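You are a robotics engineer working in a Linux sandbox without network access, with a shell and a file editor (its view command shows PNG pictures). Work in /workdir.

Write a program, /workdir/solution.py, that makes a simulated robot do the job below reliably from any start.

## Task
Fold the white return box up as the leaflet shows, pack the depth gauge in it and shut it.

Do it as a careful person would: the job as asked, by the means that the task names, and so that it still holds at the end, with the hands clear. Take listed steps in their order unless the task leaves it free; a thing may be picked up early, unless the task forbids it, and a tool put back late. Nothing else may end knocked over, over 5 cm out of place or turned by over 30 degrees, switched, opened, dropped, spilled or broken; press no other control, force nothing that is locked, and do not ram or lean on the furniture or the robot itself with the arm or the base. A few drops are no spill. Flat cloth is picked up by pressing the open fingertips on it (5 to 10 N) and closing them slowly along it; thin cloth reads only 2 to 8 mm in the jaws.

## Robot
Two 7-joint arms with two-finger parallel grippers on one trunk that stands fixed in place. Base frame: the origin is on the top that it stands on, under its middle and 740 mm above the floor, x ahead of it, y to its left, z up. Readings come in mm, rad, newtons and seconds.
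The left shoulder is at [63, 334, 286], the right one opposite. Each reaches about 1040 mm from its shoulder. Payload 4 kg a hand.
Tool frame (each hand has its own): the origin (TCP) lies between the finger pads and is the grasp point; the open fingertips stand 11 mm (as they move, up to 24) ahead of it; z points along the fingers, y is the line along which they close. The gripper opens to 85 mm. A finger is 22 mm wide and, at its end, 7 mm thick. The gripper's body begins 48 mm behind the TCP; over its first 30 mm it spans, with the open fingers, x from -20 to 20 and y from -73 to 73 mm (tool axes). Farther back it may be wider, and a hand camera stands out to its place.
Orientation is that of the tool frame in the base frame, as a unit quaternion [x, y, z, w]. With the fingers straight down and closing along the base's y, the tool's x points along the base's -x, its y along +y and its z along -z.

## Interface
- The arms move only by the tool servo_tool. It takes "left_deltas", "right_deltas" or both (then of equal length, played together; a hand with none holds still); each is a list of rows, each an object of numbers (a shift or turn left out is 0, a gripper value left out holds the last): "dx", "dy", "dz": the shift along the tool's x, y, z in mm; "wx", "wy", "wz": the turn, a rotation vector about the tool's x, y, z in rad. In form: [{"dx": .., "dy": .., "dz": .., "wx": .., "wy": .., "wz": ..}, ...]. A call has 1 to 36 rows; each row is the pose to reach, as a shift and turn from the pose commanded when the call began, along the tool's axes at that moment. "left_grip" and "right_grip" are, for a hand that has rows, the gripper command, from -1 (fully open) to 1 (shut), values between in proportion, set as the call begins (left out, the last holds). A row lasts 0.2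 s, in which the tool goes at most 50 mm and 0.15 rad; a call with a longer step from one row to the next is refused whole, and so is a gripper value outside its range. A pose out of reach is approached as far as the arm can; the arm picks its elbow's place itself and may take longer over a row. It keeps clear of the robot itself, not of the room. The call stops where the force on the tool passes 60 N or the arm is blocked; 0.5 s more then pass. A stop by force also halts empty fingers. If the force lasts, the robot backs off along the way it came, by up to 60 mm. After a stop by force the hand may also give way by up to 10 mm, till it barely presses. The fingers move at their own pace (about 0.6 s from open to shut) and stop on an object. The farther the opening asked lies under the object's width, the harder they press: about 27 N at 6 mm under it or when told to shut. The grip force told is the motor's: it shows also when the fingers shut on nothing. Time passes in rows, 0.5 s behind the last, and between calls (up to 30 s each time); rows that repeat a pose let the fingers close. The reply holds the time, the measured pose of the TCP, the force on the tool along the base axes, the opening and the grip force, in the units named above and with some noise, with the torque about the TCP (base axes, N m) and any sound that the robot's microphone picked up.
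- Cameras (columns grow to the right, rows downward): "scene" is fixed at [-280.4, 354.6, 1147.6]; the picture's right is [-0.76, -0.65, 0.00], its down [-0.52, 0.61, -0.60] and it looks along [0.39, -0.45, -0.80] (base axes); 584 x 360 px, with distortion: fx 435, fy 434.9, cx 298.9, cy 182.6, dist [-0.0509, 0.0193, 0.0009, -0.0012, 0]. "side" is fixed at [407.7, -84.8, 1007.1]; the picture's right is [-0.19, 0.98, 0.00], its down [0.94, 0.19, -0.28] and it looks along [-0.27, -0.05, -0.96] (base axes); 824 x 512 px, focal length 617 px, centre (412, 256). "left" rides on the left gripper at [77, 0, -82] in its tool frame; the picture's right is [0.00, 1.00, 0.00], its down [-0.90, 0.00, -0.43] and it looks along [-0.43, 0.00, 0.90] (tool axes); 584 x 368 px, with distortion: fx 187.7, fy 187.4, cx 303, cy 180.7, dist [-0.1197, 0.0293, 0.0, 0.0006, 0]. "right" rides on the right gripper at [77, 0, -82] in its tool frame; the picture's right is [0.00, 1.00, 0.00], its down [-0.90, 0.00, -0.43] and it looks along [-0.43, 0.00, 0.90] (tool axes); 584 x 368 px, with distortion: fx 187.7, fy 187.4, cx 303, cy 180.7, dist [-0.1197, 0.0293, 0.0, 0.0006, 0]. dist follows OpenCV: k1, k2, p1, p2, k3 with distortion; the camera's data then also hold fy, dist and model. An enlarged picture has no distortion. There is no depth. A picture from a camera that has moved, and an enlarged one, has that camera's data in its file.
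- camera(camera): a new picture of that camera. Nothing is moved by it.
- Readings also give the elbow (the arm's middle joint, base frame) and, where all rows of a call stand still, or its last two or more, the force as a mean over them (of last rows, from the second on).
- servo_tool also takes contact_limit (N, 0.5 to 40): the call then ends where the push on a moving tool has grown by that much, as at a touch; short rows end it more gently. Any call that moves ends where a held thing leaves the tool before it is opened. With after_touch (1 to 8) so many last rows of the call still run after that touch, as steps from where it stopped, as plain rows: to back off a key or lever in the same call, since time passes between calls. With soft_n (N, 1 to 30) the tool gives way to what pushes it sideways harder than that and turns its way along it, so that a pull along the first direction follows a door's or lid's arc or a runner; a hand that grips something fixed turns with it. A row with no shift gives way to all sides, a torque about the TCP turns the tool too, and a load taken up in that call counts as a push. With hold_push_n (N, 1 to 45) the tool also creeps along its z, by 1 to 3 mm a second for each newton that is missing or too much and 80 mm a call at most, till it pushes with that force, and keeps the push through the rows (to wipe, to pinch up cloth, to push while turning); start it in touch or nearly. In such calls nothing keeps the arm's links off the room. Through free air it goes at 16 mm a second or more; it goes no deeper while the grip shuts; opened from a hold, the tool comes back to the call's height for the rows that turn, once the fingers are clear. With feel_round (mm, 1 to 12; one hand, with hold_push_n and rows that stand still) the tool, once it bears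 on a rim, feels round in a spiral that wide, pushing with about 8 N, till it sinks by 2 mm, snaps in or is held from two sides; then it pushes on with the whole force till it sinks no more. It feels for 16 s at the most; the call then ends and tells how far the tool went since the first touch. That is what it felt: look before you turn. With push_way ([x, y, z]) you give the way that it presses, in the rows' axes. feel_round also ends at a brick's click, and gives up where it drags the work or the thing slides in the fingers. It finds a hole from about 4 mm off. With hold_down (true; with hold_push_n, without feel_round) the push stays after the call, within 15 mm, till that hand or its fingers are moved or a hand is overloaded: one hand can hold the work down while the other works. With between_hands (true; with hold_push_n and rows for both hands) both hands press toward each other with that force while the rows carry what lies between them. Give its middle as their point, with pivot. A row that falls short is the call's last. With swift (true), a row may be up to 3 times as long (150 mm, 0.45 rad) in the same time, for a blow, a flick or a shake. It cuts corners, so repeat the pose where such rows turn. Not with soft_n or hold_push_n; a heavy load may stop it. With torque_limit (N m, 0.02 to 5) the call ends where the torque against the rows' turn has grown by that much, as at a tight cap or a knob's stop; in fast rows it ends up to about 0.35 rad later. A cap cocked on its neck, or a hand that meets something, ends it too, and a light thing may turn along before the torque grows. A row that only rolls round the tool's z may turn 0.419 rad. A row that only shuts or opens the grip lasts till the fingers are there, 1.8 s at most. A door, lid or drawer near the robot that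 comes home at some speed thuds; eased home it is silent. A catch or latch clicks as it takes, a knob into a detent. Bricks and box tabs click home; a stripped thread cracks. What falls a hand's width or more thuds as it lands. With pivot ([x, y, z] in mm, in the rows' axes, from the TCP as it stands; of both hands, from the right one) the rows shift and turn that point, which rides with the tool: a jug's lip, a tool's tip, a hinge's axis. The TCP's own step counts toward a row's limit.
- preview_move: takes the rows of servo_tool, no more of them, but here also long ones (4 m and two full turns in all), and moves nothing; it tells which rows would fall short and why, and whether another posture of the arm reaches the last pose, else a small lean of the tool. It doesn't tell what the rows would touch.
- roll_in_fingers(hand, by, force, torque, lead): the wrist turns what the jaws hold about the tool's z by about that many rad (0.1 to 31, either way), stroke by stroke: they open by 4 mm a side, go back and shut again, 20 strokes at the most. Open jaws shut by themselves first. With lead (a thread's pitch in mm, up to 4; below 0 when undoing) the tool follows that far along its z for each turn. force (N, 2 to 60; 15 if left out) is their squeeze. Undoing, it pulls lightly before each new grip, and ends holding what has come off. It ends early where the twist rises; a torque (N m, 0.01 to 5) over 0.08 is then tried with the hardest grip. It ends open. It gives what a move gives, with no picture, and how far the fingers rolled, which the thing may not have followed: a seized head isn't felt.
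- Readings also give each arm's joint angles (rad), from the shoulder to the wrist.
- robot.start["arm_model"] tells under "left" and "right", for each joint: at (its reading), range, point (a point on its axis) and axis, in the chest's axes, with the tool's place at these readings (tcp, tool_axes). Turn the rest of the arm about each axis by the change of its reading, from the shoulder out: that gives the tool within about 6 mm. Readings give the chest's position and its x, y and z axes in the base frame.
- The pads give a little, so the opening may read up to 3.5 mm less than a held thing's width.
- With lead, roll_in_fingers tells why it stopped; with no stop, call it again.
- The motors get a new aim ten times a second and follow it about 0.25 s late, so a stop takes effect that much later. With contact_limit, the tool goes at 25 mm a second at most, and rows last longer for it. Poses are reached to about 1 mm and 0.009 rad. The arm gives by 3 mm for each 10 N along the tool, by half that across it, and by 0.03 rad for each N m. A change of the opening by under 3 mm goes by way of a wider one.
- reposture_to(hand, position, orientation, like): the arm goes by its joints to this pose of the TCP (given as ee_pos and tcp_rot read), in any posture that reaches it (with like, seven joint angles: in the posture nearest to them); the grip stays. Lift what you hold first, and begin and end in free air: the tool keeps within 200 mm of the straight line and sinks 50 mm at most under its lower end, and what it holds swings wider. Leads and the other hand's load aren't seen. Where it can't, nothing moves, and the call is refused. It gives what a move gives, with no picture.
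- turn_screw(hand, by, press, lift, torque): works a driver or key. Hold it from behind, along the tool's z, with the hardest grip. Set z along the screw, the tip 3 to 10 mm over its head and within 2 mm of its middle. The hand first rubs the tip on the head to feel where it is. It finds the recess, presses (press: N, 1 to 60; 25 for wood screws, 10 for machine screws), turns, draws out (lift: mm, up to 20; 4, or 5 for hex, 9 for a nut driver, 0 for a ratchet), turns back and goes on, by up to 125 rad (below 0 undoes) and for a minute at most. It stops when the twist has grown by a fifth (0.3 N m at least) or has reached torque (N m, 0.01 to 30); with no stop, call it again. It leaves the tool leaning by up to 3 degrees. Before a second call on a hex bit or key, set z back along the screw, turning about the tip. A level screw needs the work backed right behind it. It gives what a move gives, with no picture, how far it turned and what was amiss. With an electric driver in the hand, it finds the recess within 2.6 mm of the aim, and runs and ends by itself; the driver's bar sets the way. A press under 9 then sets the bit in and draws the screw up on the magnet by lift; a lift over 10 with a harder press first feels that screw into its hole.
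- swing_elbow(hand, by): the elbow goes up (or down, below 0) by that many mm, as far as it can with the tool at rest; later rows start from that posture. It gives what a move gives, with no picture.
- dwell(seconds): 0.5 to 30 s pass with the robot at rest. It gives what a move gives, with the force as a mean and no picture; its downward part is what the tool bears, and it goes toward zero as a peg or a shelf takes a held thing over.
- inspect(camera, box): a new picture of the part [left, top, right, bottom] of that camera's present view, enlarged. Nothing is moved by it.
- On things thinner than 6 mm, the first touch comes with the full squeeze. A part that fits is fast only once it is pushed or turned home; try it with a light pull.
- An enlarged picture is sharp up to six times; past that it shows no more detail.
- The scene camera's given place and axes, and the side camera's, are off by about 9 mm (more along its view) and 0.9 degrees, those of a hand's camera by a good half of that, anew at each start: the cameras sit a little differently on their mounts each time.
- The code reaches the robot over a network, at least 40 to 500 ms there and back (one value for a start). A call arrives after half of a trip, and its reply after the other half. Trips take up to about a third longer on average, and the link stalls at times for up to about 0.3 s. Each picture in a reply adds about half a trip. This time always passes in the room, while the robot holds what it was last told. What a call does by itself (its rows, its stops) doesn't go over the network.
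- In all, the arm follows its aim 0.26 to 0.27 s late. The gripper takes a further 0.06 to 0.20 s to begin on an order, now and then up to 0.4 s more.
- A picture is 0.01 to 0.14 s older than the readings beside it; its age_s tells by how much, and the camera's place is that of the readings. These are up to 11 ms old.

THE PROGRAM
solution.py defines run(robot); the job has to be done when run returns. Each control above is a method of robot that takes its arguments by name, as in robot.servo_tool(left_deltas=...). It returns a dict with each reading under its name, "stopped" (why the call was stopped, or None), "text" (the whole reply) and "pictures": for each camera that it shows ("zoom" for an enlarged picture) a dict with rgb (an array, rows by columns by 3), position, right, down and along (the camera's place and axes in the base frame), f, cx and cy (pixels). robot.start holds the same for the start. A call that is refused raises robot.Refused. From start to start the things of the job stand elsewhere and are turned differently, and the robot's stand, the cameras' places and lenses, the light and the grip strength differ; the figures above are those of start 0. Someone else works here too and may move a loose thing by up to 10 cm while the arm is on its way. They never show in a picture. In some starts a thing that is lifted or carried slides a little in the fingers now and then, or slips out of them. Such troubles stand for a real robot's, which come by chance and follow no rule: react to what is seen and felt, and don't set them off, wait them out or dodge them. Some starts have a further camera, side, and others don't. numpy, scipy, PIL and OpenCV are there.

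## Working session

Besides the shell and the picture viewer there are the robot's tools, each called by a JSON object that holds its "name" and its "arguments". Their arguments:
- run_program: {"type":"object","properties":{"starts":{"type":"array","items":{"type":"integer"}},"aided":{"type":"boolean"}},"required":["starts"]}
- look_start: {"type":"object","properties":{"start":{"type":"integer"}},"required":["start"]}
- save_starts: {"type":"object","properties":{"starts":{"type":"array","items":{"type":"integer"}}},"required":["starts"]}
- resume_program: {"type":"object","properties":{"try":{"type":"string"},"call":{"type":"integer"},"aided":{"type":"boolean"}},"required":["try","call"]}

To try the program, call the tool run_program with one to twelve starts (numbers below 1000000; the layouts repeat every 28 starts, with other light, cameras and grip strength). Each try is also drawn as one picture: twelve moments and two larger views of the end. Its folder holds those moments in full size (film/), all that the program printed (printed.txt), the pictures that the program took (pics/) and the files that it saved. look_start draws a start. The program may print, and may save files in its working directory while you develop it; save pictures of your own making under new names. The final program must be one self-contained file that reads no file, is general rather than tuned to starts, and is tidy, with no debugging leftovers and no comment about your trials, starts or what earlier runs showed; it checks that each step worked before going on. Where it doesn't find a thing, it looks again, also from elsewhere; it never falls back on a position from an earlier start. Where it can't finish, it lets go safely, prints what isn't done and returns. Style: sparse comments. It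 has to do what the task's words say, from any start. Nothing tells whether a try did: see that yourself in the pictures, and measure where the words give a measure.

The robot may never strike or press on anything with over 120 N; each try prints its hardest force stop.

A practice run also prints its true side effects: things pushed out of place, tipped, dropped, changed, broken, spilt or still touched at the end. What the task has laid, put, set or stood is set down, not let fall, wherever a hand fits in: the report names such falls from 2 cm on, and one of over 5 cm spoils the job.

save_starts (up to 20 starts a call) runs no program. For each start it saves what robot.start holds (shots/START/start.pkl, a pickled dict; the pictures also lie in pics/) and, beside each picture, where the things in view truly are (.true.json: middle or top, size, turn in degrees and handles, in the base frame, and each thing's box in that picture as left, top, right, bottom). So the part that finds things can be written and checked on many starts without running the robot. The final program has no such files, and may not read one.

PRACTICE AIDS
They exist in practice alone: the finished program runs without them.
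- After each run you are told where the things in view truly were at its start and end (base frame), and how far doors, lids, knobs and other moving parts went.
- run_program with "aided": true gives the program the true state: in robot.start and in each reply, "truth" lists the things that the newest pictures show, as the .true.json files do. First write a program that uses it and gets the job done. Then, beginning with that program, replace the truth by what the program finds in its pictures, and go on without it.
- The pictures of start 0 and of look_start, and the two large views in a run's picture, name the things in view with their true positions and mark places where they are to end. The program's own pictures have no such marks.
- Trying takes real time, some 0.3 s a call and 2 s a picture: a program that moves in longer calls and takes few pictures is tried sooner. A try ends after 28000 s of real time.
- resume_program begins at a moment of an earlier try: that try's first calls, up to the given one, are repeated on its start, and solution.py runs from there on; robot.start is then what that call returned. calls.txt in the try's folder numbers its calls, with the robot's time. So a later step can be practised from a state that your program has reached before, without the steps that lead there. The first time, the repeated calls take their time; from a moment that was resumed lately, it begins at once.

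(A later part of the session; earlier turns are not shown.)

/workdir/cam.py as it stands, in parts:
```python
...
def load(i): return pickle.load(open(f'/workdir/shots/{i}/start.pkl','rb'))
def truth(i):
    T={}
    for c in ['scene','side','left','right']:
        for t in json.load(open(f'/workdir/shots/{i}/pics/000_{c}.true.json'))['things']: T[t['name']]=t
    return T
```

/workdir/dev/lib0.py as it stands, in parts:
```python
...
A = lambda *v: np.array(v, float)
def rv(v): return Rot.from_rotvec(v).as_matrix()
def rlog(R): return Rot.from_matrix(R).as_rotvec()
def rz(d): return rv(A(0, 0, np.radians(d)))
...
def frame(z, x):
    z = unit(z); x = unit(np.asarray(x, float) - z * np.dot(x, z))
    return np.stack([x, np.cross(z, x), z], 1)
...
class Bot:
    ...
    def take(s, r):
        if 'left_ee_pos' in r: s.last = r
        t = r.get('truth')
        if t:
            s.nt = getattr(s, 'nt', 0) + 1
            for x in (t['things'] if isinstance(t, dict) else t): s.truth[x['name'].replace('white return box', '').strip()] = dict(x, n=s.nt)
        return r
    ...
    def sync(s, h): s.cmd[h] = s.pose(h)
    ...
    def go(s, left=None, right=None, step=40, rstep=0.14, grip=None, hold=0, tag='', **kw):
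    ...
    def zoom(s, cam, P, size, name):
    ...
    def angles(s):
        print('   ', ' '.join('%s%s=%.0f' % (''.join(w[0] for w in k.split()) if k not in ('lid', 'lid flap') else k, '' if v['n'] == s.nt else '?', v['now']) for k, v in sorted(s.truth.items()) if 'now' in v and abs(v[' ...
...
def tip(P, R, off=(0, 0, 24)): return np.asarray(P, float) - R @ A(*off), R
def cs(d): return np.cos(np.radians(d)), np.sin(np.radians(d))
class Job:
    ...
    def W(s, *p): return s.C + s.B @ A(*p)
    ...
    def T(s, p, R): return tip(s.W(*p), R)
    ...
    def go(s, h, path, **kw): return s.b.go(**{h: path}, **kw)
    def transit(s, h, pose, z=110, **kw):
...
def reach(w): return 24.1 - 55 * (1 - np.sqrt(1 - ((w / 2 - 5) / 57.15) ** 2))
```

View /workdir/v/a.png

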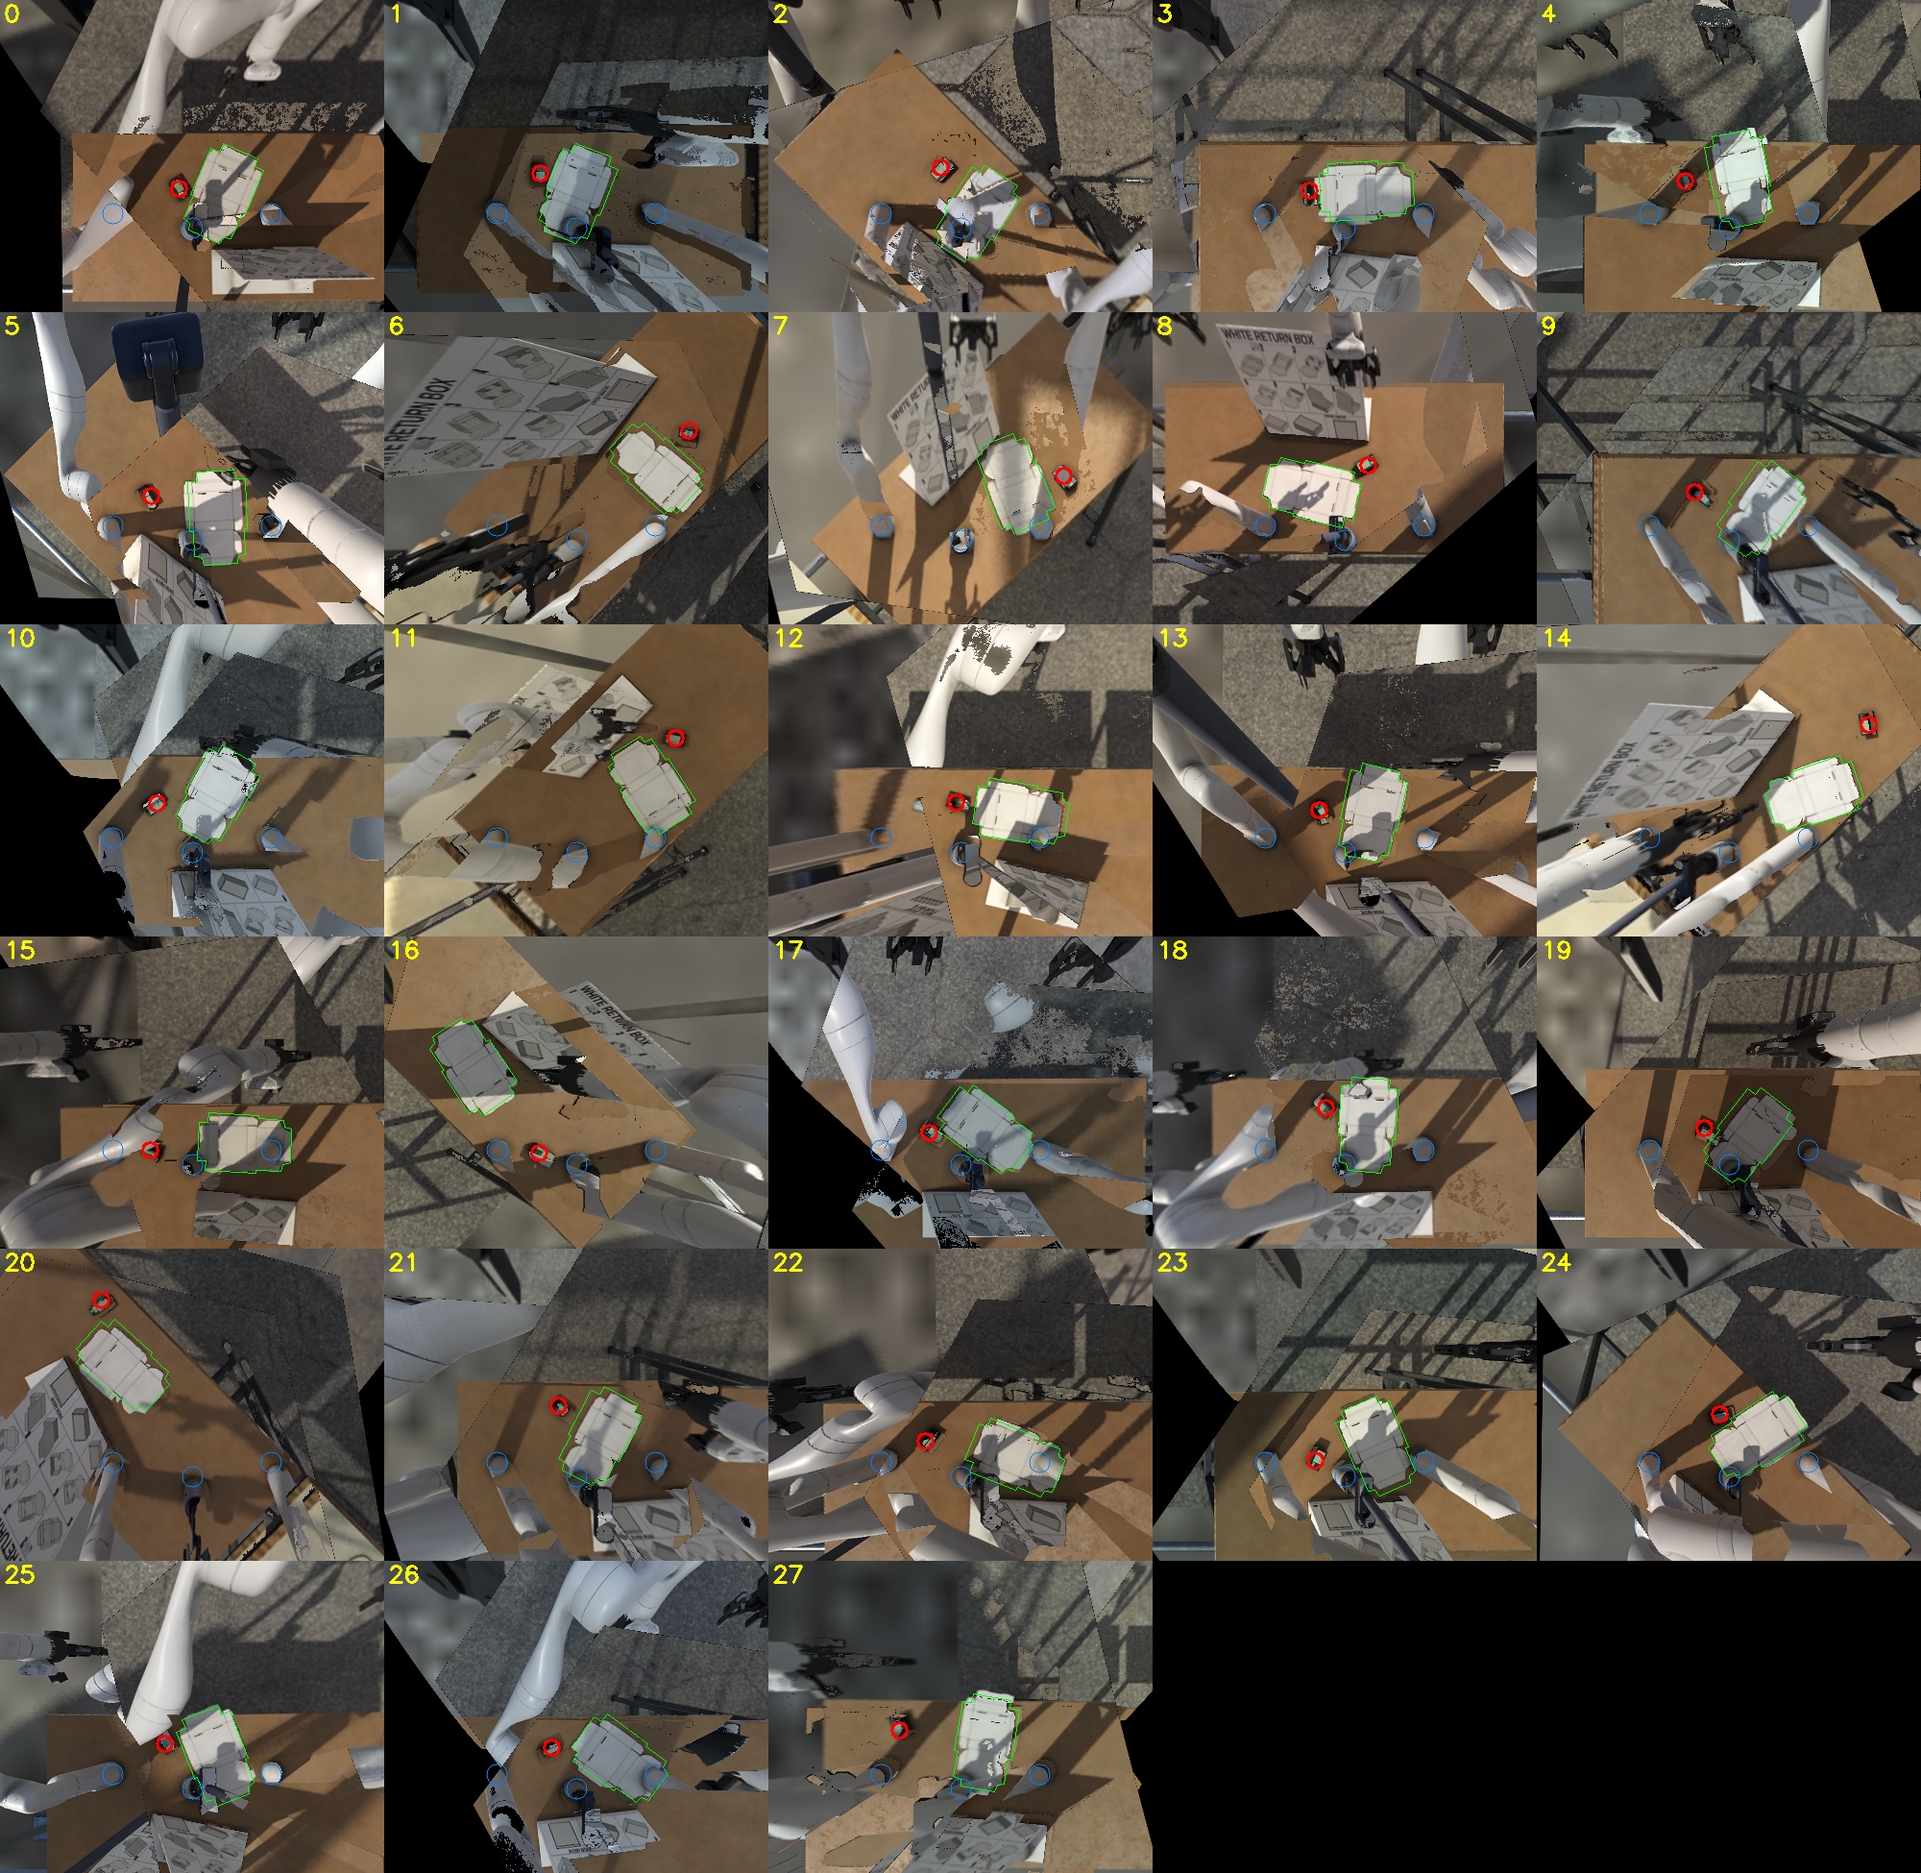

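```bash
cd /workdir; cat > dev/e24.py <<'E'
def main(robot):
    b = Bot(robot); T = b.truth['']; j = Job(b, T['centre'], T['yaw'])
    def rows(h, path):
        p0, R0 = b.cmd[h]
        return [dict(zip(('dx', 'dy', 'dz', 'wx', 'wy', 'wz'), map(float, np.r_[R0.T @ (p - p0), rlog(R0.T @ R)]))) for p, R in path]
    D = frame(A(0, 0, -1), A(1, 0, 0))
    for P in (A(300, 0, 30), A(100, 0, 30), A(100, 250, 30)):
        t = time.time(); r = robot.preview_move(left_deltas=rows('left', [(P + A(0, 0, 200), b.cmd['left'][1]), (P, b.cmd['left'][1])])); print(time.time() - t, {k: v for k, v in r.items() if k != 'pictures'})
    b.go(left=(A(330, 330, 330), b.cmd['left'][1]), right=(A(400, -400, 330), b.cmd['right'][1]), hold=2); b.sync('left'); b.sync('right')
    b.zoom('scene', A(50, -100, 0), 600, 'a')
    h = 'left'
    R = frame(A(0, 0, -1), A(1, 0, 0))
    P0 = j.W(0, -30, 0)
    if P0[0] < 120: P0 = j.W(-60, -60, 0) if j.W(-60, -60, 0)[0] > j.W(60, -60, 0)[0] else j.W(60, -60, 0)
    j.transit(h, (P0 + A(0, 0, 40), R), grip={h: 85}, z=200)
    z = 3 + reach(85)
    j.go(h, (P0 + A(0, 0, z - 5), R), step=4, hold=2, tag='press')
    for k in range(1, 5):
        j.go(h, (P0 + A(18 * k, 0, z - 5), R), step=6, hold=2, tag='drag'); b.zoom('scene', A(50, -100, 0), 600, 'a'); b.angles()
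    j.go(h, (P0 + A(72, 0, 200), R)); b.zoom('scene', A(50, -100, 0), 600, 'a'); b.angles()
E
cat dev/lib0.py dev/e24.py > solution.py
```

```text
(no output)
```

{"name": "run_program", "arguments": {"starts": [2,15], "aided": true}}

```text
start 2: the program ran to its end; ended at 27 s after 17 calls; force stops 0; side effects: none; picture: runs/045_start2/film.png
truly, at the start (base frame, mm): white return box middle [101.0, -92.0, 2.0], turned 57.0 degrees; depth gauge middle [252.0, 84.0, 10.0], turned -45.0 degrees; white return box inside top [100.0, -91.0, 3.0], turned 57.0 degrees; white return box right front ear middle [225.0, -53.0, 2.0], turned to -0.0 degrees (shut 90.0, open 0.0)
truly, at the end (base frame, mm): white return box middle [157.0, -95.0, 2.0], turned 58.0 degrees; depth gauge middle [252.0, 84.0, 10.0], turned -45.0 degrees; white return box inside top [156.0, -94.0, 3.0], turned 58.0 degrees; white return box front wall middle [226.0, -138.0, 2.0], turned to -0.0 degrees (shut 90.0, open 0.0); white return box wall top middle [245.0, -151.0, 2.0], turned to 0.1 degrees (shut 90.0, open 0.0); white return box inner wall middle [264.0, -163.0, 2.0], turned to 0.0 degrees (shut 90.0, open 0.0); white return box right front ear middle [281.0, -54.0, 2.0], turned to 0.0 degrees (shut 90.0, open 0.0); white return box right side middle [212.0, -9.0, 2.0], turned to 0.1 degrees (shut 90.0, open 0.0); white return box left front ear middle [173.0, -224.0, 2.0], turned to 0.1 degrees (shut 90.0, open 0.0); white return box left side middle [103.0, -180.0, 2.0], turned to 0.1 degrees (shut 90.0, open 0.0); white return box back wall middle [89.0, -51.0, 2.0], turned to -0.0 degrees (shut 90.0, open 0.0); white return box right back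 ear middle [143.0, 33.0, 2.0], turned to 0.1 degrees (shut 90.0, open 0.0); white return box left back ear middle [35.0, -137.0, 2.0], turned to 0.2 degrees (shut 90.0, open 0.0); white return box lid middle [25.0, -11.0, 2.0], turned to 0.0 degrees (shut 90.0, open 0.0); white return box right lid wing middle [71.0, 68.0, 2.0], turned to 0.0 degrees (shut 90.0, open 0.0); white return box left lid wing middle [-26.0, -86.0, 2.0], turned to 0.0 degrees (shut 90.0, open 0.0)
truly, parts that move: white return box right front ear turns from 90 (shut) to 0 (open) degrees: -0 at the start, -0 to -0 on the way, 0 at the end; white return box inner wall turns from 90 (shut) to 0 (open) degrees: 0 at the start, 0 to 0 on the way, 0 at the end; white return box front wall turns from 90 (shut) to 0 (open) degrees: -0 at the start, -0 to -0 on the way, -0 at the end; white return box wall top turns from 90 (shut) to 0 (open) degrees: -0 at the start, -0 to 0.1 on the way, 0.1 at the end; white return box left side turns from 90 (shut) to 0 (open) degrees: 0 at the start, 0 to 0.1 on the way, 0.1 at the end; white return box right side turns from 90 (shut) to 0 (open) degrees: 0 at the start, 0 to 0.1 on the way, 0.1 at the end; white return box back wall turns from 90 (shut) to 0 (open) degrees: -0 at the start, -0 to -0 on the way, -0 at the end; white return box left front ear turns from 90 (shut) to 0 (open) degrees: -0 at the start, -0 to 0.1 on the way, 0.1 at the end
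.0 rad; no clear posture reaches the last pose from here; it does with the tool turned by [-0.192, 0.192, 0.0] rad about the base axes)", 'truth': [{'name': 'white return box', 'centre': [101.0, -92.0, 2.0], 'size': [163.0, 123.0, 3.0], 'yaw': 57.0, 'tilt': 0, 'foot_top_z': [0.0, 3.0]}, {'name': 'depth gauge', 'centre': [252.0, 84.0, 10.0], 'size': [92.0, 52.0, 19.0], 'yaw': -45.0, 'tilt': 0, 'foot_top_z': [0.0, 19.0]}, {'name': 'white return box inside', 'top': [100.0, -91.0, 3.0], 'size': [136.0, 86.0], 'yaw': 57.0}, {'name': 'white return box right front ear', 'centre': [225.0, -53.0, 2.0], 'handles': [[238.0, -67.0, 2.0]], 'moves': 'turns', 'axis': [-0.55, -0.84, 0.0], 'pivot': [206.0, -39.0, 2.0], 'now': -0.0, 'shut_open': [90.0, 0.0]}]}
0.6297304630279541 {'stopped': None, 'text': "left hand would fall short: row 1, 2 (row 1: the arm would meet the robot's body; short by 26.0 mm and 0.0 rad; no clear posture reaches the last pose from here)", 'left hand would fall short': "row 1, 2 (row 1: the arm would meet the robot's body; short by 26.0 mm and 0.0 rad; no clear posture reaches the last pose from here)", 'truth': [{'name': 'white return box', 'centre': [101.0, -92.0, 2.0], 'size': [163.0, 123.0, 3.0], 'yaw': 57.0, 'tilt': 0, 'foot_top_z': [0.0, 3.0]}, {'name': 'depth gauge', 'centre': [252.0, 84.0, 10.0], 'size': [92.0, 52.0, 19.0], 'yaw': -45.0, 'tilt': 0, 'foot_top_z': [0.0, 19.0]}, {'name': 'white return box inside', 'top': [100.0, -91.0, 3.0], 'size': [136.0, 86.0], 'yaw': 57.0}, {'name': 'white return box right front ear', 'centre': [225.0, -53.0, 2.0], 'handles': [[238.0, -67.0, 2.0]], 'moves': 'turns', 'axis': [-0.55, -0.84, 0.0], 'pivot': [206.0, -39.0, 2.0], 'now': -0.0, 'shut_open': [90.0, 0.0]}]}
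press   t=15.9 | l err[0.7 1.8 5. ] 0.3d F[-0.3  1.6  8.8] o85.7  
drag    t=17.8 | l err[-0.7  0.1  4.6] 0.3d F[-2.8  0.4  8.6] o86.2  
     [114.0, -94.0, 2.0] 57.0 0
drag    t=20.1 | l err[-0.7  0.   4.4] 0.3d F[-2.9 -0.1  8.2] o86.6  
     [129.0, -94.0, 2.0] 57.0 0
drag    t=22.5 | l err[-0.5 -0.2  3.8] 0.3d F[-3.2 -0.1  7.7] o86.9  
     [143.0, -95.0, 2.0] 57.0 0
drag    t=24.9 | l err[-1.4  0.1  3.4] 0.3d F[-3.1  0.4  7.8] o87.2  
     [157.0, -95.0, 2.0] 58.0 0
TEXT ['stopped in row 3 (left hand): the held thing left the tool; the commanded pose is now the measured one']
        t=26.6 | l err[   3.3    1.6 -163.7] 0.3d F[ 0.4 -0.3  1.4] o85.1 stopped in row 3 (left hand): the held thing left the tool;  
     [157.0, -95.0, 2.0] 58.0 0

start 15: the program ran to its end; ended at 26 s after 17 calls; force stops 0; side effects: none; picture: runs/045_start15/film.png
truly, at the start (base frame, mm): white return box middle [89.0, -168.0, 2.0], turned 177.0 degrees; depth gauge middle [59.0, 173.0, 10.0], turned 70.0 degrees; white return box inside top [88.0, -170.0, 3.0], turned 177.0 degrees
truly, at the end (base frame, mm): white return box middle [150.0, -169.0, 2.0], turned 175.0 degrees; depth gauge middle [59.0, 173.0, 10.0], turned 70.0 degrees; white return box inside top [149.0, -170.0, 3.0], turned 175.0 degrees; white return box left front ear middle [257.0, -95.0, 2.0], turned to 0.0 degrees (shut 90.0, open 0.0); white return box left side middle [250.0, -177.0, 2.0], turned to 0.0 degrees (shut 90.0, open 0.0); white return box front wall middle [157.0, -88.0, 2.0], turned to 0.0 degrees (shut 90.0, open 0.0); white return box wall top middle [159.0, -65.0, 2.0], turned to -0.2 degrees (shut 90.0, open 0.0); white return box inner wall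 middle [161.0, -42.0, 2.0], turned to 0.3 degrees (shut 90.0, open 0.0); white return box left back ear middle [243.0, -258.0, 2.0], turned to 0.1 degrees (shut 90.0, open 0.0); white return box back wall middle [143.0, -250.0, 2.0], turned to -0.0 degrees (shut 90.0, open 0.0); white return box right front ear middle [56.0, -78.0, 2.0], turned to 0.0 degrees (shut 90.0, open 0.0); white return box right side middle [49.0, -160.0, 2.0], turned to 0.0 degrees (shut 90.0, open 0.0); white return box left lid wing middle [227.0, -336.0, 2.0], turned to 0.0 degrees (shut 90.0, open 0.0); white return box right back ear middle [42.0, -240.0, 2.0], turned to 0.1 degrees (shut 90.0, open 0.0); white return box lid middle [136.0, -325.0, 2.0], turned to 0.0 degrees (shut 90.0, open 0.0); white return box right lid wing middle [45.0, -320.0, 2.0], turned to 0.0 degrees (shut 90.0, open 0.0)
truly, parts that move: white return box left lid wing turns from 90 (shut) to 0 (open) degrees: 0 at the start, 0 to 0 on the way, 0 at the end; white return box left back ear turns from 90 (shut) to 0 (open) degrees: 0 at the start, 0 to 0.1 on the way, 0.1 at the end; white return box left front ear turns from 90 (shut) to 0 (open) degrees: -0 at the start, -0 to -0 on the way, 0 at the end; white return box front wall turns from 90 (shut) to 0 (open) degrees: -0 at the start, -0 to -0 on the way, 0 at the end; white return box left side turns from 90 (shut) to 0 (open) degrees: 0 at the start, 0 to 0.1 on the way, 0 at the end; white return box wall top turns from 90 (shut) to 0 (open) degrees: -0 at the start, -0.2 to -0 on the way, -0.2 at the end; white return box inner wall turns from 90 (shut) to 0 (open) degrees: 0 at the start, 0 to 0.3 on the way, 0.3 at the end; white return box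 back wall turns from 90 (shut) to 0 (open) degrees: -0 at the start, -0 to -0 on the way, -0 at the end
0, -170.0, 3.0], 'size': [136.0, 86.0], 'yaw': 177.0}]}
0.58207106590271 {'stopped': None, 'text': "left hand would fall short: row 2 (row 2: the arm would meet the robot's body; short by 31.0 mm and 0.0 rad; no clear posture reaches the last pose from here; it does with the tool turned by [-0.262, 0.0, 0.0] rad about the base axes)", 'left hand would fall short': "row 2 (row 2: the arm would meet the robot's body; short by 31.0 mm and 0.0 rad; no clear posture reaches the last pose from here; it does with the tool turned by [-0.262, 0.0, 0.0] rad about the base axes)", 'truth': [{'name': 'white return box', 'centre': [89.0, -168.0, 2.0], 'size': [163.0, 123.0, 3.0], 'yaw': 177.0, 'tilt': 0, 'foot_top_z': [0.0, 3.0]}, {'name': 'depth gauge', 'centre': [59.0, 173.0, 10.0], 'size': [92.0, 52.0, 19.0], 'yaw': 70.0, 'tilt': 0, 'foot_top_z': [0.0, 19.0]}, {'name': 'white return box inside', 'top': [88.0, -170.0, 3.0], 'size': [136.0, 86.0], 'yaw': 177.0}]}
0.6709134578704834 {'stopped': None, 'text': "left hand would fall short: row 1, 2 (row 1: the arm would meet the robot's body; short by 26.0 mm and 0.0 rad; no clear posture reaches the last pose from here)", 'left hand would fall short': "row 1, 2 (row 1: the arm would meet the robot's body; short by 26.0 mm and 0.0 rad; no clear posture reaches the last pose from here)", 'truth': [{'name': 'white return box', 'centre': [89.0, -168.0, 2.0], 'size': [163.0, 123.0, 3.0], 'yaw': 177.0, 'tilt': 0, 'foot_top_z': [0.0, 3.0]}, {'name': 'depth gauge', 'centre': [59.0, 173.0, 10.0], 'size': [92.0, 52.0, 19.0], 'yaw': 70.0, 'tilt': 0, 'foot_top_z': [0.0, 19.0]}, {'name': 'white return box inside', 'top': [88.0, -170.0, 3.0], 'size':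 [136.0, 86.0], 'yaw': 177.0}]}
press   t=15.6 | l err[ 1.9 -0.8  4.9] 0.3d F[-1.   2.8 10.8] o85.6  
drag    t=17.4 | l err[ 0.2 -1.9  4.9] 0.2d F[-4.1  0.6 10. ] o85.6  
     [102.0, -170.0, 2.0] 177.0 0
drag    t=19.6 | l err[ 0.2 -2.7  4.5] 0.3d F[-4.  -0.1  9.8] o85.9  
     [118.0, -170.0, 2.0] 176.0 0
drag    t=21.9 | l err[ 0.7 -2.2  4.1] 0.3d F[-3.8 -0.7  9.4] o86.9  
     [134.0, -170.0, 2.0] 176.0 0
drag    t=24.1 | l err[ 1.1 -2.1  3.8] 0.3d F[-3.   0.1  7.9] o86.9  
     [150.0, -169.0, 2.0] 175.0 0
TEXT ['stopped in row 3 (left hand): the held thing left the tool; the commanded pose is now the measured one']
        t=25.7 | l err[   5.2   -3.9 -160.1] 0.7d F[ 2.1 -2.5  4.7] o85.0 stopped in row 3 (left hand): the held thing left the tool;  
     [150.0, -169.0, 2.0] 175.0 0
```

```bash
cd /workdir; python3 - <<'E'
import pickle, numpy as np
from scipy.spatial.transform import Rotation as Rot
np.set_printoptions(precision=2, suppress=True, linewidth=200)
for i in (0,5,15):
  s=pickle.load(open(f'shots/{i}/start.pkl','rb'))
  if i==0: print([k for k in s]); print(s['arm_model']['left']); print(s['text'][-700:])
  print(s['chest position'], s['chest axes'])
  for h in ('left','right'):
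    m=s['arm_model'][h]
    J=m['joints']
    Rr=np.eye(3); t=np.zeros(3); out=[]
    for j in J:
        p=Rr@np.array(j['point'])+t; a=Rr@np.array(j['axis'])
        out.append(np.r_[p,a])
        Q=Rot.from_rotvec(-j['at']*a/np.linalg.norm(a)).as_matrix()
        Rr=Q@Rr; t=Q@(t-p)+p
    if i<6: print(h); print(np.array(out))
    print(Rr@np.array(m['tcp'])+t, (Rr@np.array(m['tool_axes']).T).T.ravel(), s[h+" joints allow a turn about the tool's z of"] if h+" joints allow a turn about the tool's z of" in s else '')
E
```

```text
['stopped', 'text', 'time', 'left_ee_pos', 'left_tcp_rot', 'left_contact_force', 'left_moment', 'left_opening', 'left_finger_force', 'left_joint angles', 'left_elbow', 'right_ee_pos', 'right_tcp_rot', 'right_contact_force', 'right_moment', 'right_opening', 'right_finger_force', 'right_joint angles', 'right_elbow', 'chest position', 'chest axes', 'pictures', 'arm_model']
{'at': [0.70075, 0.50126, -0.31119, 1.34914, 0.15272, 1.31441, 2.12703], 'range': [[-3.05433, 3.05433], [-2.19911, 2.19911], [-3.05433, 3.05433], [0.03491, 2.53073], [-3.05433, 3.05433], [-2.04204, 2.04204], [-3.05433, 3.05433]], 'point': [[60.0, 330.0, -128.3], [63.5, 334.1, 0.0], [144.8, 273.8, 184.5], [216.9, 205.1, 370.0], [318.1, 30.3, 318.1], [372.0, -56.8, 291.3], [371.9, -56.9, 123.8]], 'axis': [[0.0, 0.0, -1.0], [0.6448, 0.7644, 0.0], [0.3673, -0.3098, 0.877], [0.8191, 0.5544, -0.1472], [0.5106, -0.8216, -0.2534], [0.8493, 0.5279, 0.0], [0.0001, -0.0002, -1.0]], 'slides': [False, False, False, False, False, False, False], 'tcp': [371.9, -57.0, -18.2], 'tool_axes': [[-1.0, 0.0001, -0.0001], [0.0001, 1.0, -0.0002], [0.0001, -0.0002, -1.0]]}
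time: 0.0
left_ee_pos: [372.1, -56.9, 267.6]
left_tcp_rot: [0.0, 1.0, 0.0, 0.0]
left_contact_force: [0.3, 1.3, -0.7]
left_moment: [0.0, -0.02, 0.02]
left_opening: 85.2
left_finger_force: 0.1
left_joint angles: [0.7, 0.501, -0.311, 1.349, 0.152, 1.314, 2.128]
left_elbow: [214.7, 208.5, 658.2]
right_ee_pos: [432.8, -560.2, 304.0]
right_tcp_rot: [0.0, 1.0, 0.0, 0.0]
right_contact_force: [-0.8, -1.3, -0.5]
right_moment: [0.02, 0.0, -0.03]
right_opening: 85.2
right_finger_force: 0.1
right_joint angles: [-0.169, 0.339, 0.548, 1.497, -0.178, 1.356, -2.412]
right_elbow: [199.1, -357.3, 679.1]
chest position: [-0.2, 0.1, 285.7]
chest axes: [[1.0, -0.0002, 0.0], [0.0002, 1.0, 0.0], [0.0, 0.0, 1.0]]
[-0.2, 0.1, 285.7] [[1.0, -0.0002, 0.0], [0.0002, 1.0, 0.0], [0.0, 0.0, 1.0]]Traceback (most recent call last):
  File "<stdin>", line 10, in <module>
KeyError: 'joints'
```

```bash
cd /workdir; python3 - <<'E'
import pickle, numpy as np
from scipy.spatial.transform import Rotation as Rot
np.set_printoptions(precision=2, suppress=True, linewidth=200)
for i in (0,5,15):
  s=pickle.load(open(f'shots/{i}/start.pkl','rb'))
  print(s['chest position'], s['chest axes'])
  for h in ('left','right'):
    m=s['arm_model'][h]
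    Rr=np.eye(3); t=np.zeros(3); out=[]
    for at,pt,ax in zip(m['at'],m['point'],m['axis']):
        p=Rr@np.array(pt)+t; a=Rr@np.array(ax)
        out.append(np.r_[p,a])
        Q=Rot.from_rotvec(-at*a/np.linalg.norm(a)).as_matrix()
        Rr=Q@Rr; t=Q@(t-p)+p
    if i<1: print(h); print(np.array(out))
    print(Rr@np.array(m['tcp'])+t, (Rr@np.array(m['tool_axes']).T).T.ravel())
for i in range(28):
  s=pickle.load(open(f'shots/{i}/start.pkl','rb'))
  print(i, s['chest position'], np.array(s['left_joint angles']), np.array(s['right_joint angles']), np.array(s['pictures']['scene']['position']).round(), np.array(s['pictures']['side']['position']).round())
E
```

```text
[-0.2, 0.1, 285.7] [[1.0, -0.0002, 0.0], [0.0002, 1.0, 0.0], [0.0, 0.0, 1.0]]
left
[[  60.    330.   -128.3     0.      0.     -1.  ]
 [  60.03  335.39    0.     -0.      1.      0.  ]
 [  59.97  341.72  210.35   -0.      0.      1.  ]
 [  59.95  335.39  420.8     0.      1.     -0.  ]
 [  59.96  329.01  629.24   -0.      0.      1.  ]
 [  59.93  328.82  735.12    0.      1.     -0.  ]
 [  59.92  328.71  902.62   -0.      0.      1.  ]]
[  59.89  328.79 1044.62] [-1.  0. -0. -0. -1.  0. -0.  0.  1.]
right
[[  60.   -330.   -128.3     0.      0.      1.  ]
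 [  60.01 -335.38    0.     -0.      1.      0.  ]
 [  59.93 -341.77  210.41    0.     -0.     -1.  ]
 [  59.94 -335.3   420.76   -0.      1.     -0.  ]
 [  59.93 -328.95  629.17    0.     -0.     -1.  ]
 [  59.85 -328.72  735.13   -0.      1.     -0.  ]
 [  59.86 -328.58  902.63    0.     -0.     -1.  ]]
[  59.84 -328.59 1044.63] [-1. -0. -0.  0. -1.  0. -0.  0.  1.]
[0.1, 0.0, 285.7] [[1.0, 0.0, 0.0], [0.0, 1.0, 0.0], [0.0, 0.0, 1.0]]
[  60.04  328.6  1044.68] [-1.  0.  0. -0. -1. -0.  0. -0.  1.]
[  60.08 -328.69 1044.55] [-1.  0. -0. -0. -1. -0. -0. -0.  1.]
[0.0, -0.1, 285.8] [[1.0, 0.0, 0.0], [0.0, 1.0, 0.0], [0.0, 0.0, 1.0]]
[  60.03  328.59 1044.6 ] [-1.  0.  0. -0. -1. -0.  0. -0.  1.]
[  59.92 -328.56 1044.72] [-1.  0. -0. -0. -1. -0. -0. -0.  1.]
0 [-0.2, 0.1, 285.7] [ 0.7   0.5  -0.31  1.35  0.15  1.31  2.13] [-0.17  0.34  0.55  1.5  -0.18  1.36 -2.41] [-280.  355. 1148.] [ 408.  -85. 1007.]
1 [-0.1, -0.1, 285.8] [-0.34  0.42 -0.73  1.61  0.29  1.22  2.69] [ 0.08  0.41 -0.61  1.55  0.24  1.25  2.42] [476. 662. 608.] [ 717. 1259.  993.]
2 [0.2, -0.1, 285.8] [ 0.38  0.66 -0.34  1.02  0.21  1.49  2.47] [ 0.26  0.51  1.02  1.33 -0.43  1.53 -2.42] [1245.  116. 1551.] [-577. -338. 1110.]
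3 [0.0, 0.1, 285.9] [ 2.35 -0.94  1.4   1.76  0.92  1.59  2.11] [ 0.18  0.45 -0.52  1.54  0.23  1.21  2.4 ] [ 591. -493.  726.] [1401. 1019. 1540.]
4 [0.0, 0.1, 285.8] [-0.66  0.27 -1.16  1.72  0.25  1.32  2.59] [ 0.08  0.43 -0.61  1.61  0.26  1.18  2.4 ] [ 414. -944.  966.] [-238. -348.  878.]
5 [0.1, 0.0, 285.7] [ 0.34  0.66 -0.4   1.04  0.24  1.49  2.46] [-0.71  0.69 -1.37  1.42  0.67  1.56  2.53] [795. 368. 697.] [-476.  -40. 1178.]
6 [-0.0, -0.0, 285.7] [ 0.73  0.87  0.11  0.51 -0.08  1.77  2.46] [-0.11  0.26  0.52  1.48 -0.13  1.44 -2.51] [ 637. -985.  587.] [ 1064. -1965.  1234.]
7 [-0.2, -0.1, 285.8] [ 0.95  0.45  0.11  1.22 -0.05  1.48  2.29] [-0.07  0.45  0.63  1.44 -0.26  1.34 -2.43] [-886. -103. 1335.] [ 350. -936.  801.]
8 [0.1, -0.1, 285.7] [-0.79  0.58 -1.36  1.46  0.57  1.55  2.59] [ 0.16  0.45 -0.52  1.6   0.24  1.16  2.41] [-135. -229.  849.] [-667. -727. 1188.]
9 [-0.1, 0.0, 285.9] [ 0.55  0.72 -0.14  0.85  0.09  1.58  2.48] [ 0.29  0.14  0.77  1.71 -0.1   1.33 -2.65] [1094.  936.  949.] [1706. 1676. 1485.]
10 [0.1, 0.1, 285.7] [ 0.3   0.63 -0.42  1.06  0.24  1.49  2.48] [-0.73  0.65 -1.46  1.57  0.65  1.51  2.38] [656. 380. 760.] [ 41. 423. 839.]
11 [0.1, 0.1, 285.9] [ 0.87  0.67  0.11  1.1  -0.07  1.37  2.38] [-0.01  0.55  0.74  1.31 -0.36  1.42 -2.41] [  506. -1472.  1228.] [1089. -565.  994.]
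12 [-0.1, -0.1, 285.9] [ 0.53  0.93 -0.27  0.62  0.21  1.61  2.46] [-0.01  0.13  0.58  1.71 -0.07  1.32 -2.54] [ 54. 327. 866.] [  496. -1827.   433.]
13 [0.0, -0.2, 285.7] [ 0.7   0.34 -0.08  1.56  0.03  1.24  2.35] [ 0.68  0.61  1.34  1.69 -0.61  1.34 -2.38] [404. 502. 695.] [-318. -152.  849.]
14 [0.1, -0.0, 285.8] [ 0.92  0.48  0.01  1.11 -0.    1.55  2.23] [ 0.48  0.2   1.03  1.78 -0.18  1.26 -2.55] [  786. -1273.   840.] [ 1142. -1925.  1348.]
15 [0.0, -0.1, 285.8] [ 0.64  0.88 -0.28  0.51  0.22  1.76  2.37] [-0.17  0.5   0.56  1.4  -0.27  1.32 -2.41] [  577. -1002.  1088.] [-184.  657. 1088.]
16 [0.1, -0.0, 285.8] [-0.2   0.3   0.51  1.45 -0.15  1.43 -2.43] [ 0.79  0.39 -0.03  1.46  0.01  1.29  2.32] [ 492. 1241.  983.] [799. 427. 888.]
17 [0.1, 0.1, 285.8] [-0.52  0.77 -1.29  1.49  0.74  1.44  2.35] [-0.04  0.34 -0.66  1.59  0.22  1.28  2.49] [413. 473. 852.] [-171.  356.  851.]
18 [-0.2, -0.1, 286.0] [ 0.14  0.38 -0.56  1.4   0.2   1.42  2.44] [ 0.67  0.42  1.09  1.66 -0.39  1.3  -2.66] [  668. -1080.  1330.] [-244.  256.  782.]
19 [0.0, 0.0, 285.7] [ 0.16  0.41 -0.57  1.4   0.22  1.4   2.41] [ 1.98 -0.52  1.24  1.8   0.49  1.53  2.34] [367. 455. 748.] [ 870.  704. 1326.]
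20 [-0.0, -0.2, 285.9] [-0.12  0.23  0.56  1.51 -0.12  1.44 -2.47] [ 0.86  0.38  0.05  1.28 -0.02  1.49  2.33] [1079.   97.  724.] [1670.  -68. 1161.]
21 [-0.0, 0.0, 285.8] [ 0.29  0.62 -0.41  1.1   0.24  1.47  2.49] [ 0.52  0.47  1.03  1.69 -0.43  1.23 -2.53] [780. 698. 830.] [ 358. -718.  776.]
22 [0.1, 0.0, 286.0] [ 0.85  0.64  0.14  0.84 -0.08  1.67  2.39] [-0.08  0.52  0.68  1.37 -0.32  1.36 -2.38] [522. 530. 679.] [  669. -1448.  1176.]
23 [0.0, -0.0, 285.9] [ 0.55  0.72 -0.14  0.78  0.1   1.65  2.49] [ 0.31  0.17  0.81  1.68 -0.13  1.34 -2.62] [557. 504. 630.] [ 691.  758. 1425.]
24 [-0.0, 0.0, 285.8] [ 0.59  0.76 -0.12  0.67  0.08  1.72  2.48] [-0.16  0.26  0.55  1.55 -0.14  1.37 -2.42] [550. 508. 770.] [1450.  318. 1256.]
25 [-0.1, -0.0, 285.8] [ 0.27  0.62 -0.47  0.98  0.27  1.59  2.48] [-0.8   0.56 -1.47  1.5   0.56  1.57  2.49] [ 30. 443. 838.] [  468. -1037.  1421.]
26 [0.1, -0.2, 285.8] [ 0.74  0.41 -0.12  1.46  0.05  1.27  2.27] [ 0.48  0.4   0.98  1.66 -0.35  1.27 -2.57] [524. 471. 672.] [-261.  439. 1139.]
27 [0.1, 0.1, 285.7] [-0.68  0.53 -1.25  1.58  0.51  1.4   2.52] [-0.31  0.53 -0.96  1.41  0.43  1.42  2.5 ] [  479. -1405.   994.] [ 796. -901.  794.]
```

```bash
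cd /workdir; cat > dev/e25.py <<'E'
import pickle, re
def main(robot):
    b = Bot(robot)
    def rows(h, path):
        p0, R0 = b.cmd[h]
        return [dict(zip(('dx', 'dy', 'dz', 'wx', 'wy', 'wz'), map(float, np.r_[R0.T @ (p - p0), rlog(R0.T @ R)]))) for p, R in path]
    D = frame(A(0, 0, -1), A(1, 0, 0))
    for h, P in (('left', A(400, 300, 300)), ('right', A(250, -750, 300))):
        b.take(robot.reposture_to(hand=h, position=P.tolist(), orientation=Rot.from_matrix(D).as_quat().tolist(), like=[0, .4, 0, 1.5, 0, 1.2, 0])); b.sync(h)
        print(b.last[h + '_joint angles'], b.last['time'])
    rng = np.random.default_rng(1); out = []
    for k in range(420):
        kind = k % 3
        lean = rng.choice([0, 0, 15, 20, 30, 38]); la = rng.uniform(-180, 180); z = rng.choice([0, 0, 40, 100, 200])
        if kind < 2:
            az = rng.uniform(-70, 75); goal = A(0, 0, z); d = A(*cs(az), 0); P0 = goal + d * 400; step = 10
        else:
            az = rng.uniform(-80, 30); goal = A(60, 330, z); d = A(*cs(az), 0); P0 = goal + d * 430; step = 10
        v = P0 - A(60, 330, 0); a0 = np.degrees(np.arctan2(v[1], v[0])); roll = rng.uniform(-165, 165)
        Rl = rv(np.radians(lean) * A(-cs(la)[1], cs(la)[0], 0))
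        R = Rl @ rz(a0 + roll) @ D
        pre = [(P0 + A(0, 0, 150), rz(a0 + roll / 2) @ D), (P0 + A(0, 0, 100), rz(a0 + roll) @ D)]
        path = pre + [tip(P0 - d * step * i, R) for i in range(34)]
        r = robot.preview_move(left_deltas=rows('left', path))
        out.append((path, r['text']))
        if k < 12: print(kind, lean, round(la), z, round(az), round(roll), r['text'][:40], '...', r['text'][r['text'].find('(row'):][:170])
    pickle.dump(out, open('prev.pkl', 'wb'))
E
cat dev/lib0.py dev/e25.py > solution.py
```

```text
(no output)
```

{"name": "run_program", "arguments": {"starts": [1]}}

```text
start 1: the program ran to its end; ended at 157 s after 422 calls; force stops 0; side effects: none; picture: runs/046_start1/film.png
truly, at the start (base frame, mm): white return box middle [190.0, -22.0, 2.0], turned 69.0 degrees; depth gauge middle [229.0, 151.0, 10.0], turned -1.0 degrees; white return box inside top [189.0, -22.0, 3.0], turned 69.0 degrees; white return box inner wall middle [308.0, -68.0, 2.0], turned to 0.0 degrees (shut 90.0, open 0.0); white return box wall top middle [287.0, -60.0, 2.0], turned to -0.0 degrees (shut 90.0, open 0.0); white return box front wall middle [266.0, -52.0, 2.0], turned to -0.0 degrees (shut 90.0, open 0.0); white return box right front ear middle [304.0, 42.0, 2.0], turned to -0.0 degrees (shut 90.0, open 0.0); white return box left front ear middle [230.0, -146.0, 2.0], turned to -0.0 degrees (shut 90.0, open 0.0); white return box right side middle [227.0, 72.0, 2.0], turned to 0.0 degrees (shut 90.0, open 0.0); white return box left side middle [153.0, -116.0, 2.0], turned to 0.0 degrees (shut 90.0, open 0.0); white return box back wall middle [115.0, 7.0, 2.0], turned to -0.0 degrees (shut 90.0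, open 0.0); white return box right back ear middle [152.0, 101.0, 2.0], turned to 0.0 degrees (shut 90.0, open 0.0)
truly, at the end (base frame, mm): white return box middle [190.0, -22.0, 2.0], turned 69.0 degrees; depth gauge middle [229.0, 151.0, 10.0], turned -1.0 degrees; white return box inside top [189.0, -22.0, 3.0], turned 69.0 degrees; white return box right front ear middle [304.0, 42.0, 2.0], turned to -0.0 degrees (shut 90.0, open 0.0); white return box right side middle [227.0, 72.0, 2.0], turned to 0.0 degrees (shut 90.0, open 0.0); white return box right back ear middle [152.0, 101.0, 2.0], turned to 0.0 degrees (shut 90.0, open 0.0)
truly, parts that move: white return box inner wall turns from 90 (shut) to 0 (open) degrees: 0 at the start, 0 to 0 on the way, 0 at the end; white return box wall top turns from 90 (shut) to 0 (open) degrees: -0 at the start, -0 to -0 on the way, -0 at the end; white return box front wall turns from 90 (shut) to 0 (open) degrees: -0 at the start, -0 to -0 on the way, -0 at the end; white return box right front ear turns from 90 (shut) to 0 (open) degrees: -0 at the start, -0 to -0 on the way, -0 at the end; white return box left front ear turns from 90 (shut) to 0 (open) degrees: -0 at the start, -0 to -0 on the way, -0 at the end; white return box right side turns from 90 (shut) to 0 (open) degrees: 0 at the start, 0 to 0 on the way, 0 at the end; white return box left side turns from 90 (shut) to 0 (open) degrees: 0 at the start, 0 to 0 on the way, 0 at the end; white return box back wall turns from 90 (shut) to 0 (open) degrees: -0 at the start, -0 to -0 on the way, -0 at the end
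[-0.073, 0.106, -0.18, 1.773, 0.024, 1.265, -0.11] 9.0
[-1.147, 0.375, 0.009, 1.414, -0.007, 1.354, 1.154] 13.7
0 15 162 40 -49 148 left hand would fall short: row 34, 35,  ... (row 34: the arm would meet the robot's body; short by 10.0 mm and 0.0 rad; no clear posture reaches the last pose from here)
1 0 -28 0 50 -30 left hand would fall short: row 2, 3, 4, ... (row 2: joint 4 at its end (1 is at the shoulder); short by 5.0 mm and 0.035 rad; no clear posture reaches the last pose from here)
2 20 -170 40 3 13 left hand would fall short: row 12, 13,  ... (row 12: joint 4 at its end (1 is at the shoulder); short by 5.0 mm and 0.0 rad; no clear posture reaches the last pose from here)
0 30 104 0 -26 -15 left hand would fall short: row 30, 31,  ... (row 30: joint 4 at its end (1 is at the shoulder); short by 11.0 mm and 0.0 rad; no clear posture reaches the last pose from here)
1 38 -35 0 -40 -78 left hand would fall short: row 3, 4, 5, ... (row 3: joint 4 at its end (1 is at the shoulder); short by 41.0 mm and 0.401 rad; no clear posture reaches the last pose from here; it does with the tool turned by [0.19
2 0 -79 100 -27 159 left hand would fall short: row 28, 29,  ... (row 28: joint 4 at its end (1 is at the shoulder); short by 8.0 mm and 0.0 rad; no clear posture reaches the last pose from here; it does with the tool turned by [-0.349
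0 30 81 200 8 -74 every row is in reach ... h
1 30 169 0 5 -127 left hand would fall short: row 26, 27,  ... (row 26: the arm would meet the robot's body; short by 9.0 mm and 0.0 rad; no clear posture reaches the last pose from here)
2 15 100 100 -13 138 left hand would fall short: row 25, 26,  ... (row 25: joint 4 at its end (1 is at the shoulder); short by 5.0 mm and 0.0 rad; no clear posture reaches the last pose from here; it does with the tool turned by [0.087,
0 15 10 0 -3 -144 every row is in reach ... h
1 15 127 100 16 -79 every row is in reach ... h
2 15 3 200 -24 83 left hand would fall short: row 36 (row  ... (row 36: the arm would meet the robot's body; short by 13.0 mm and 0.0 rad; no clear posture reaches the last pose from here; it does with the tool turned by [0.122, 0.22
```

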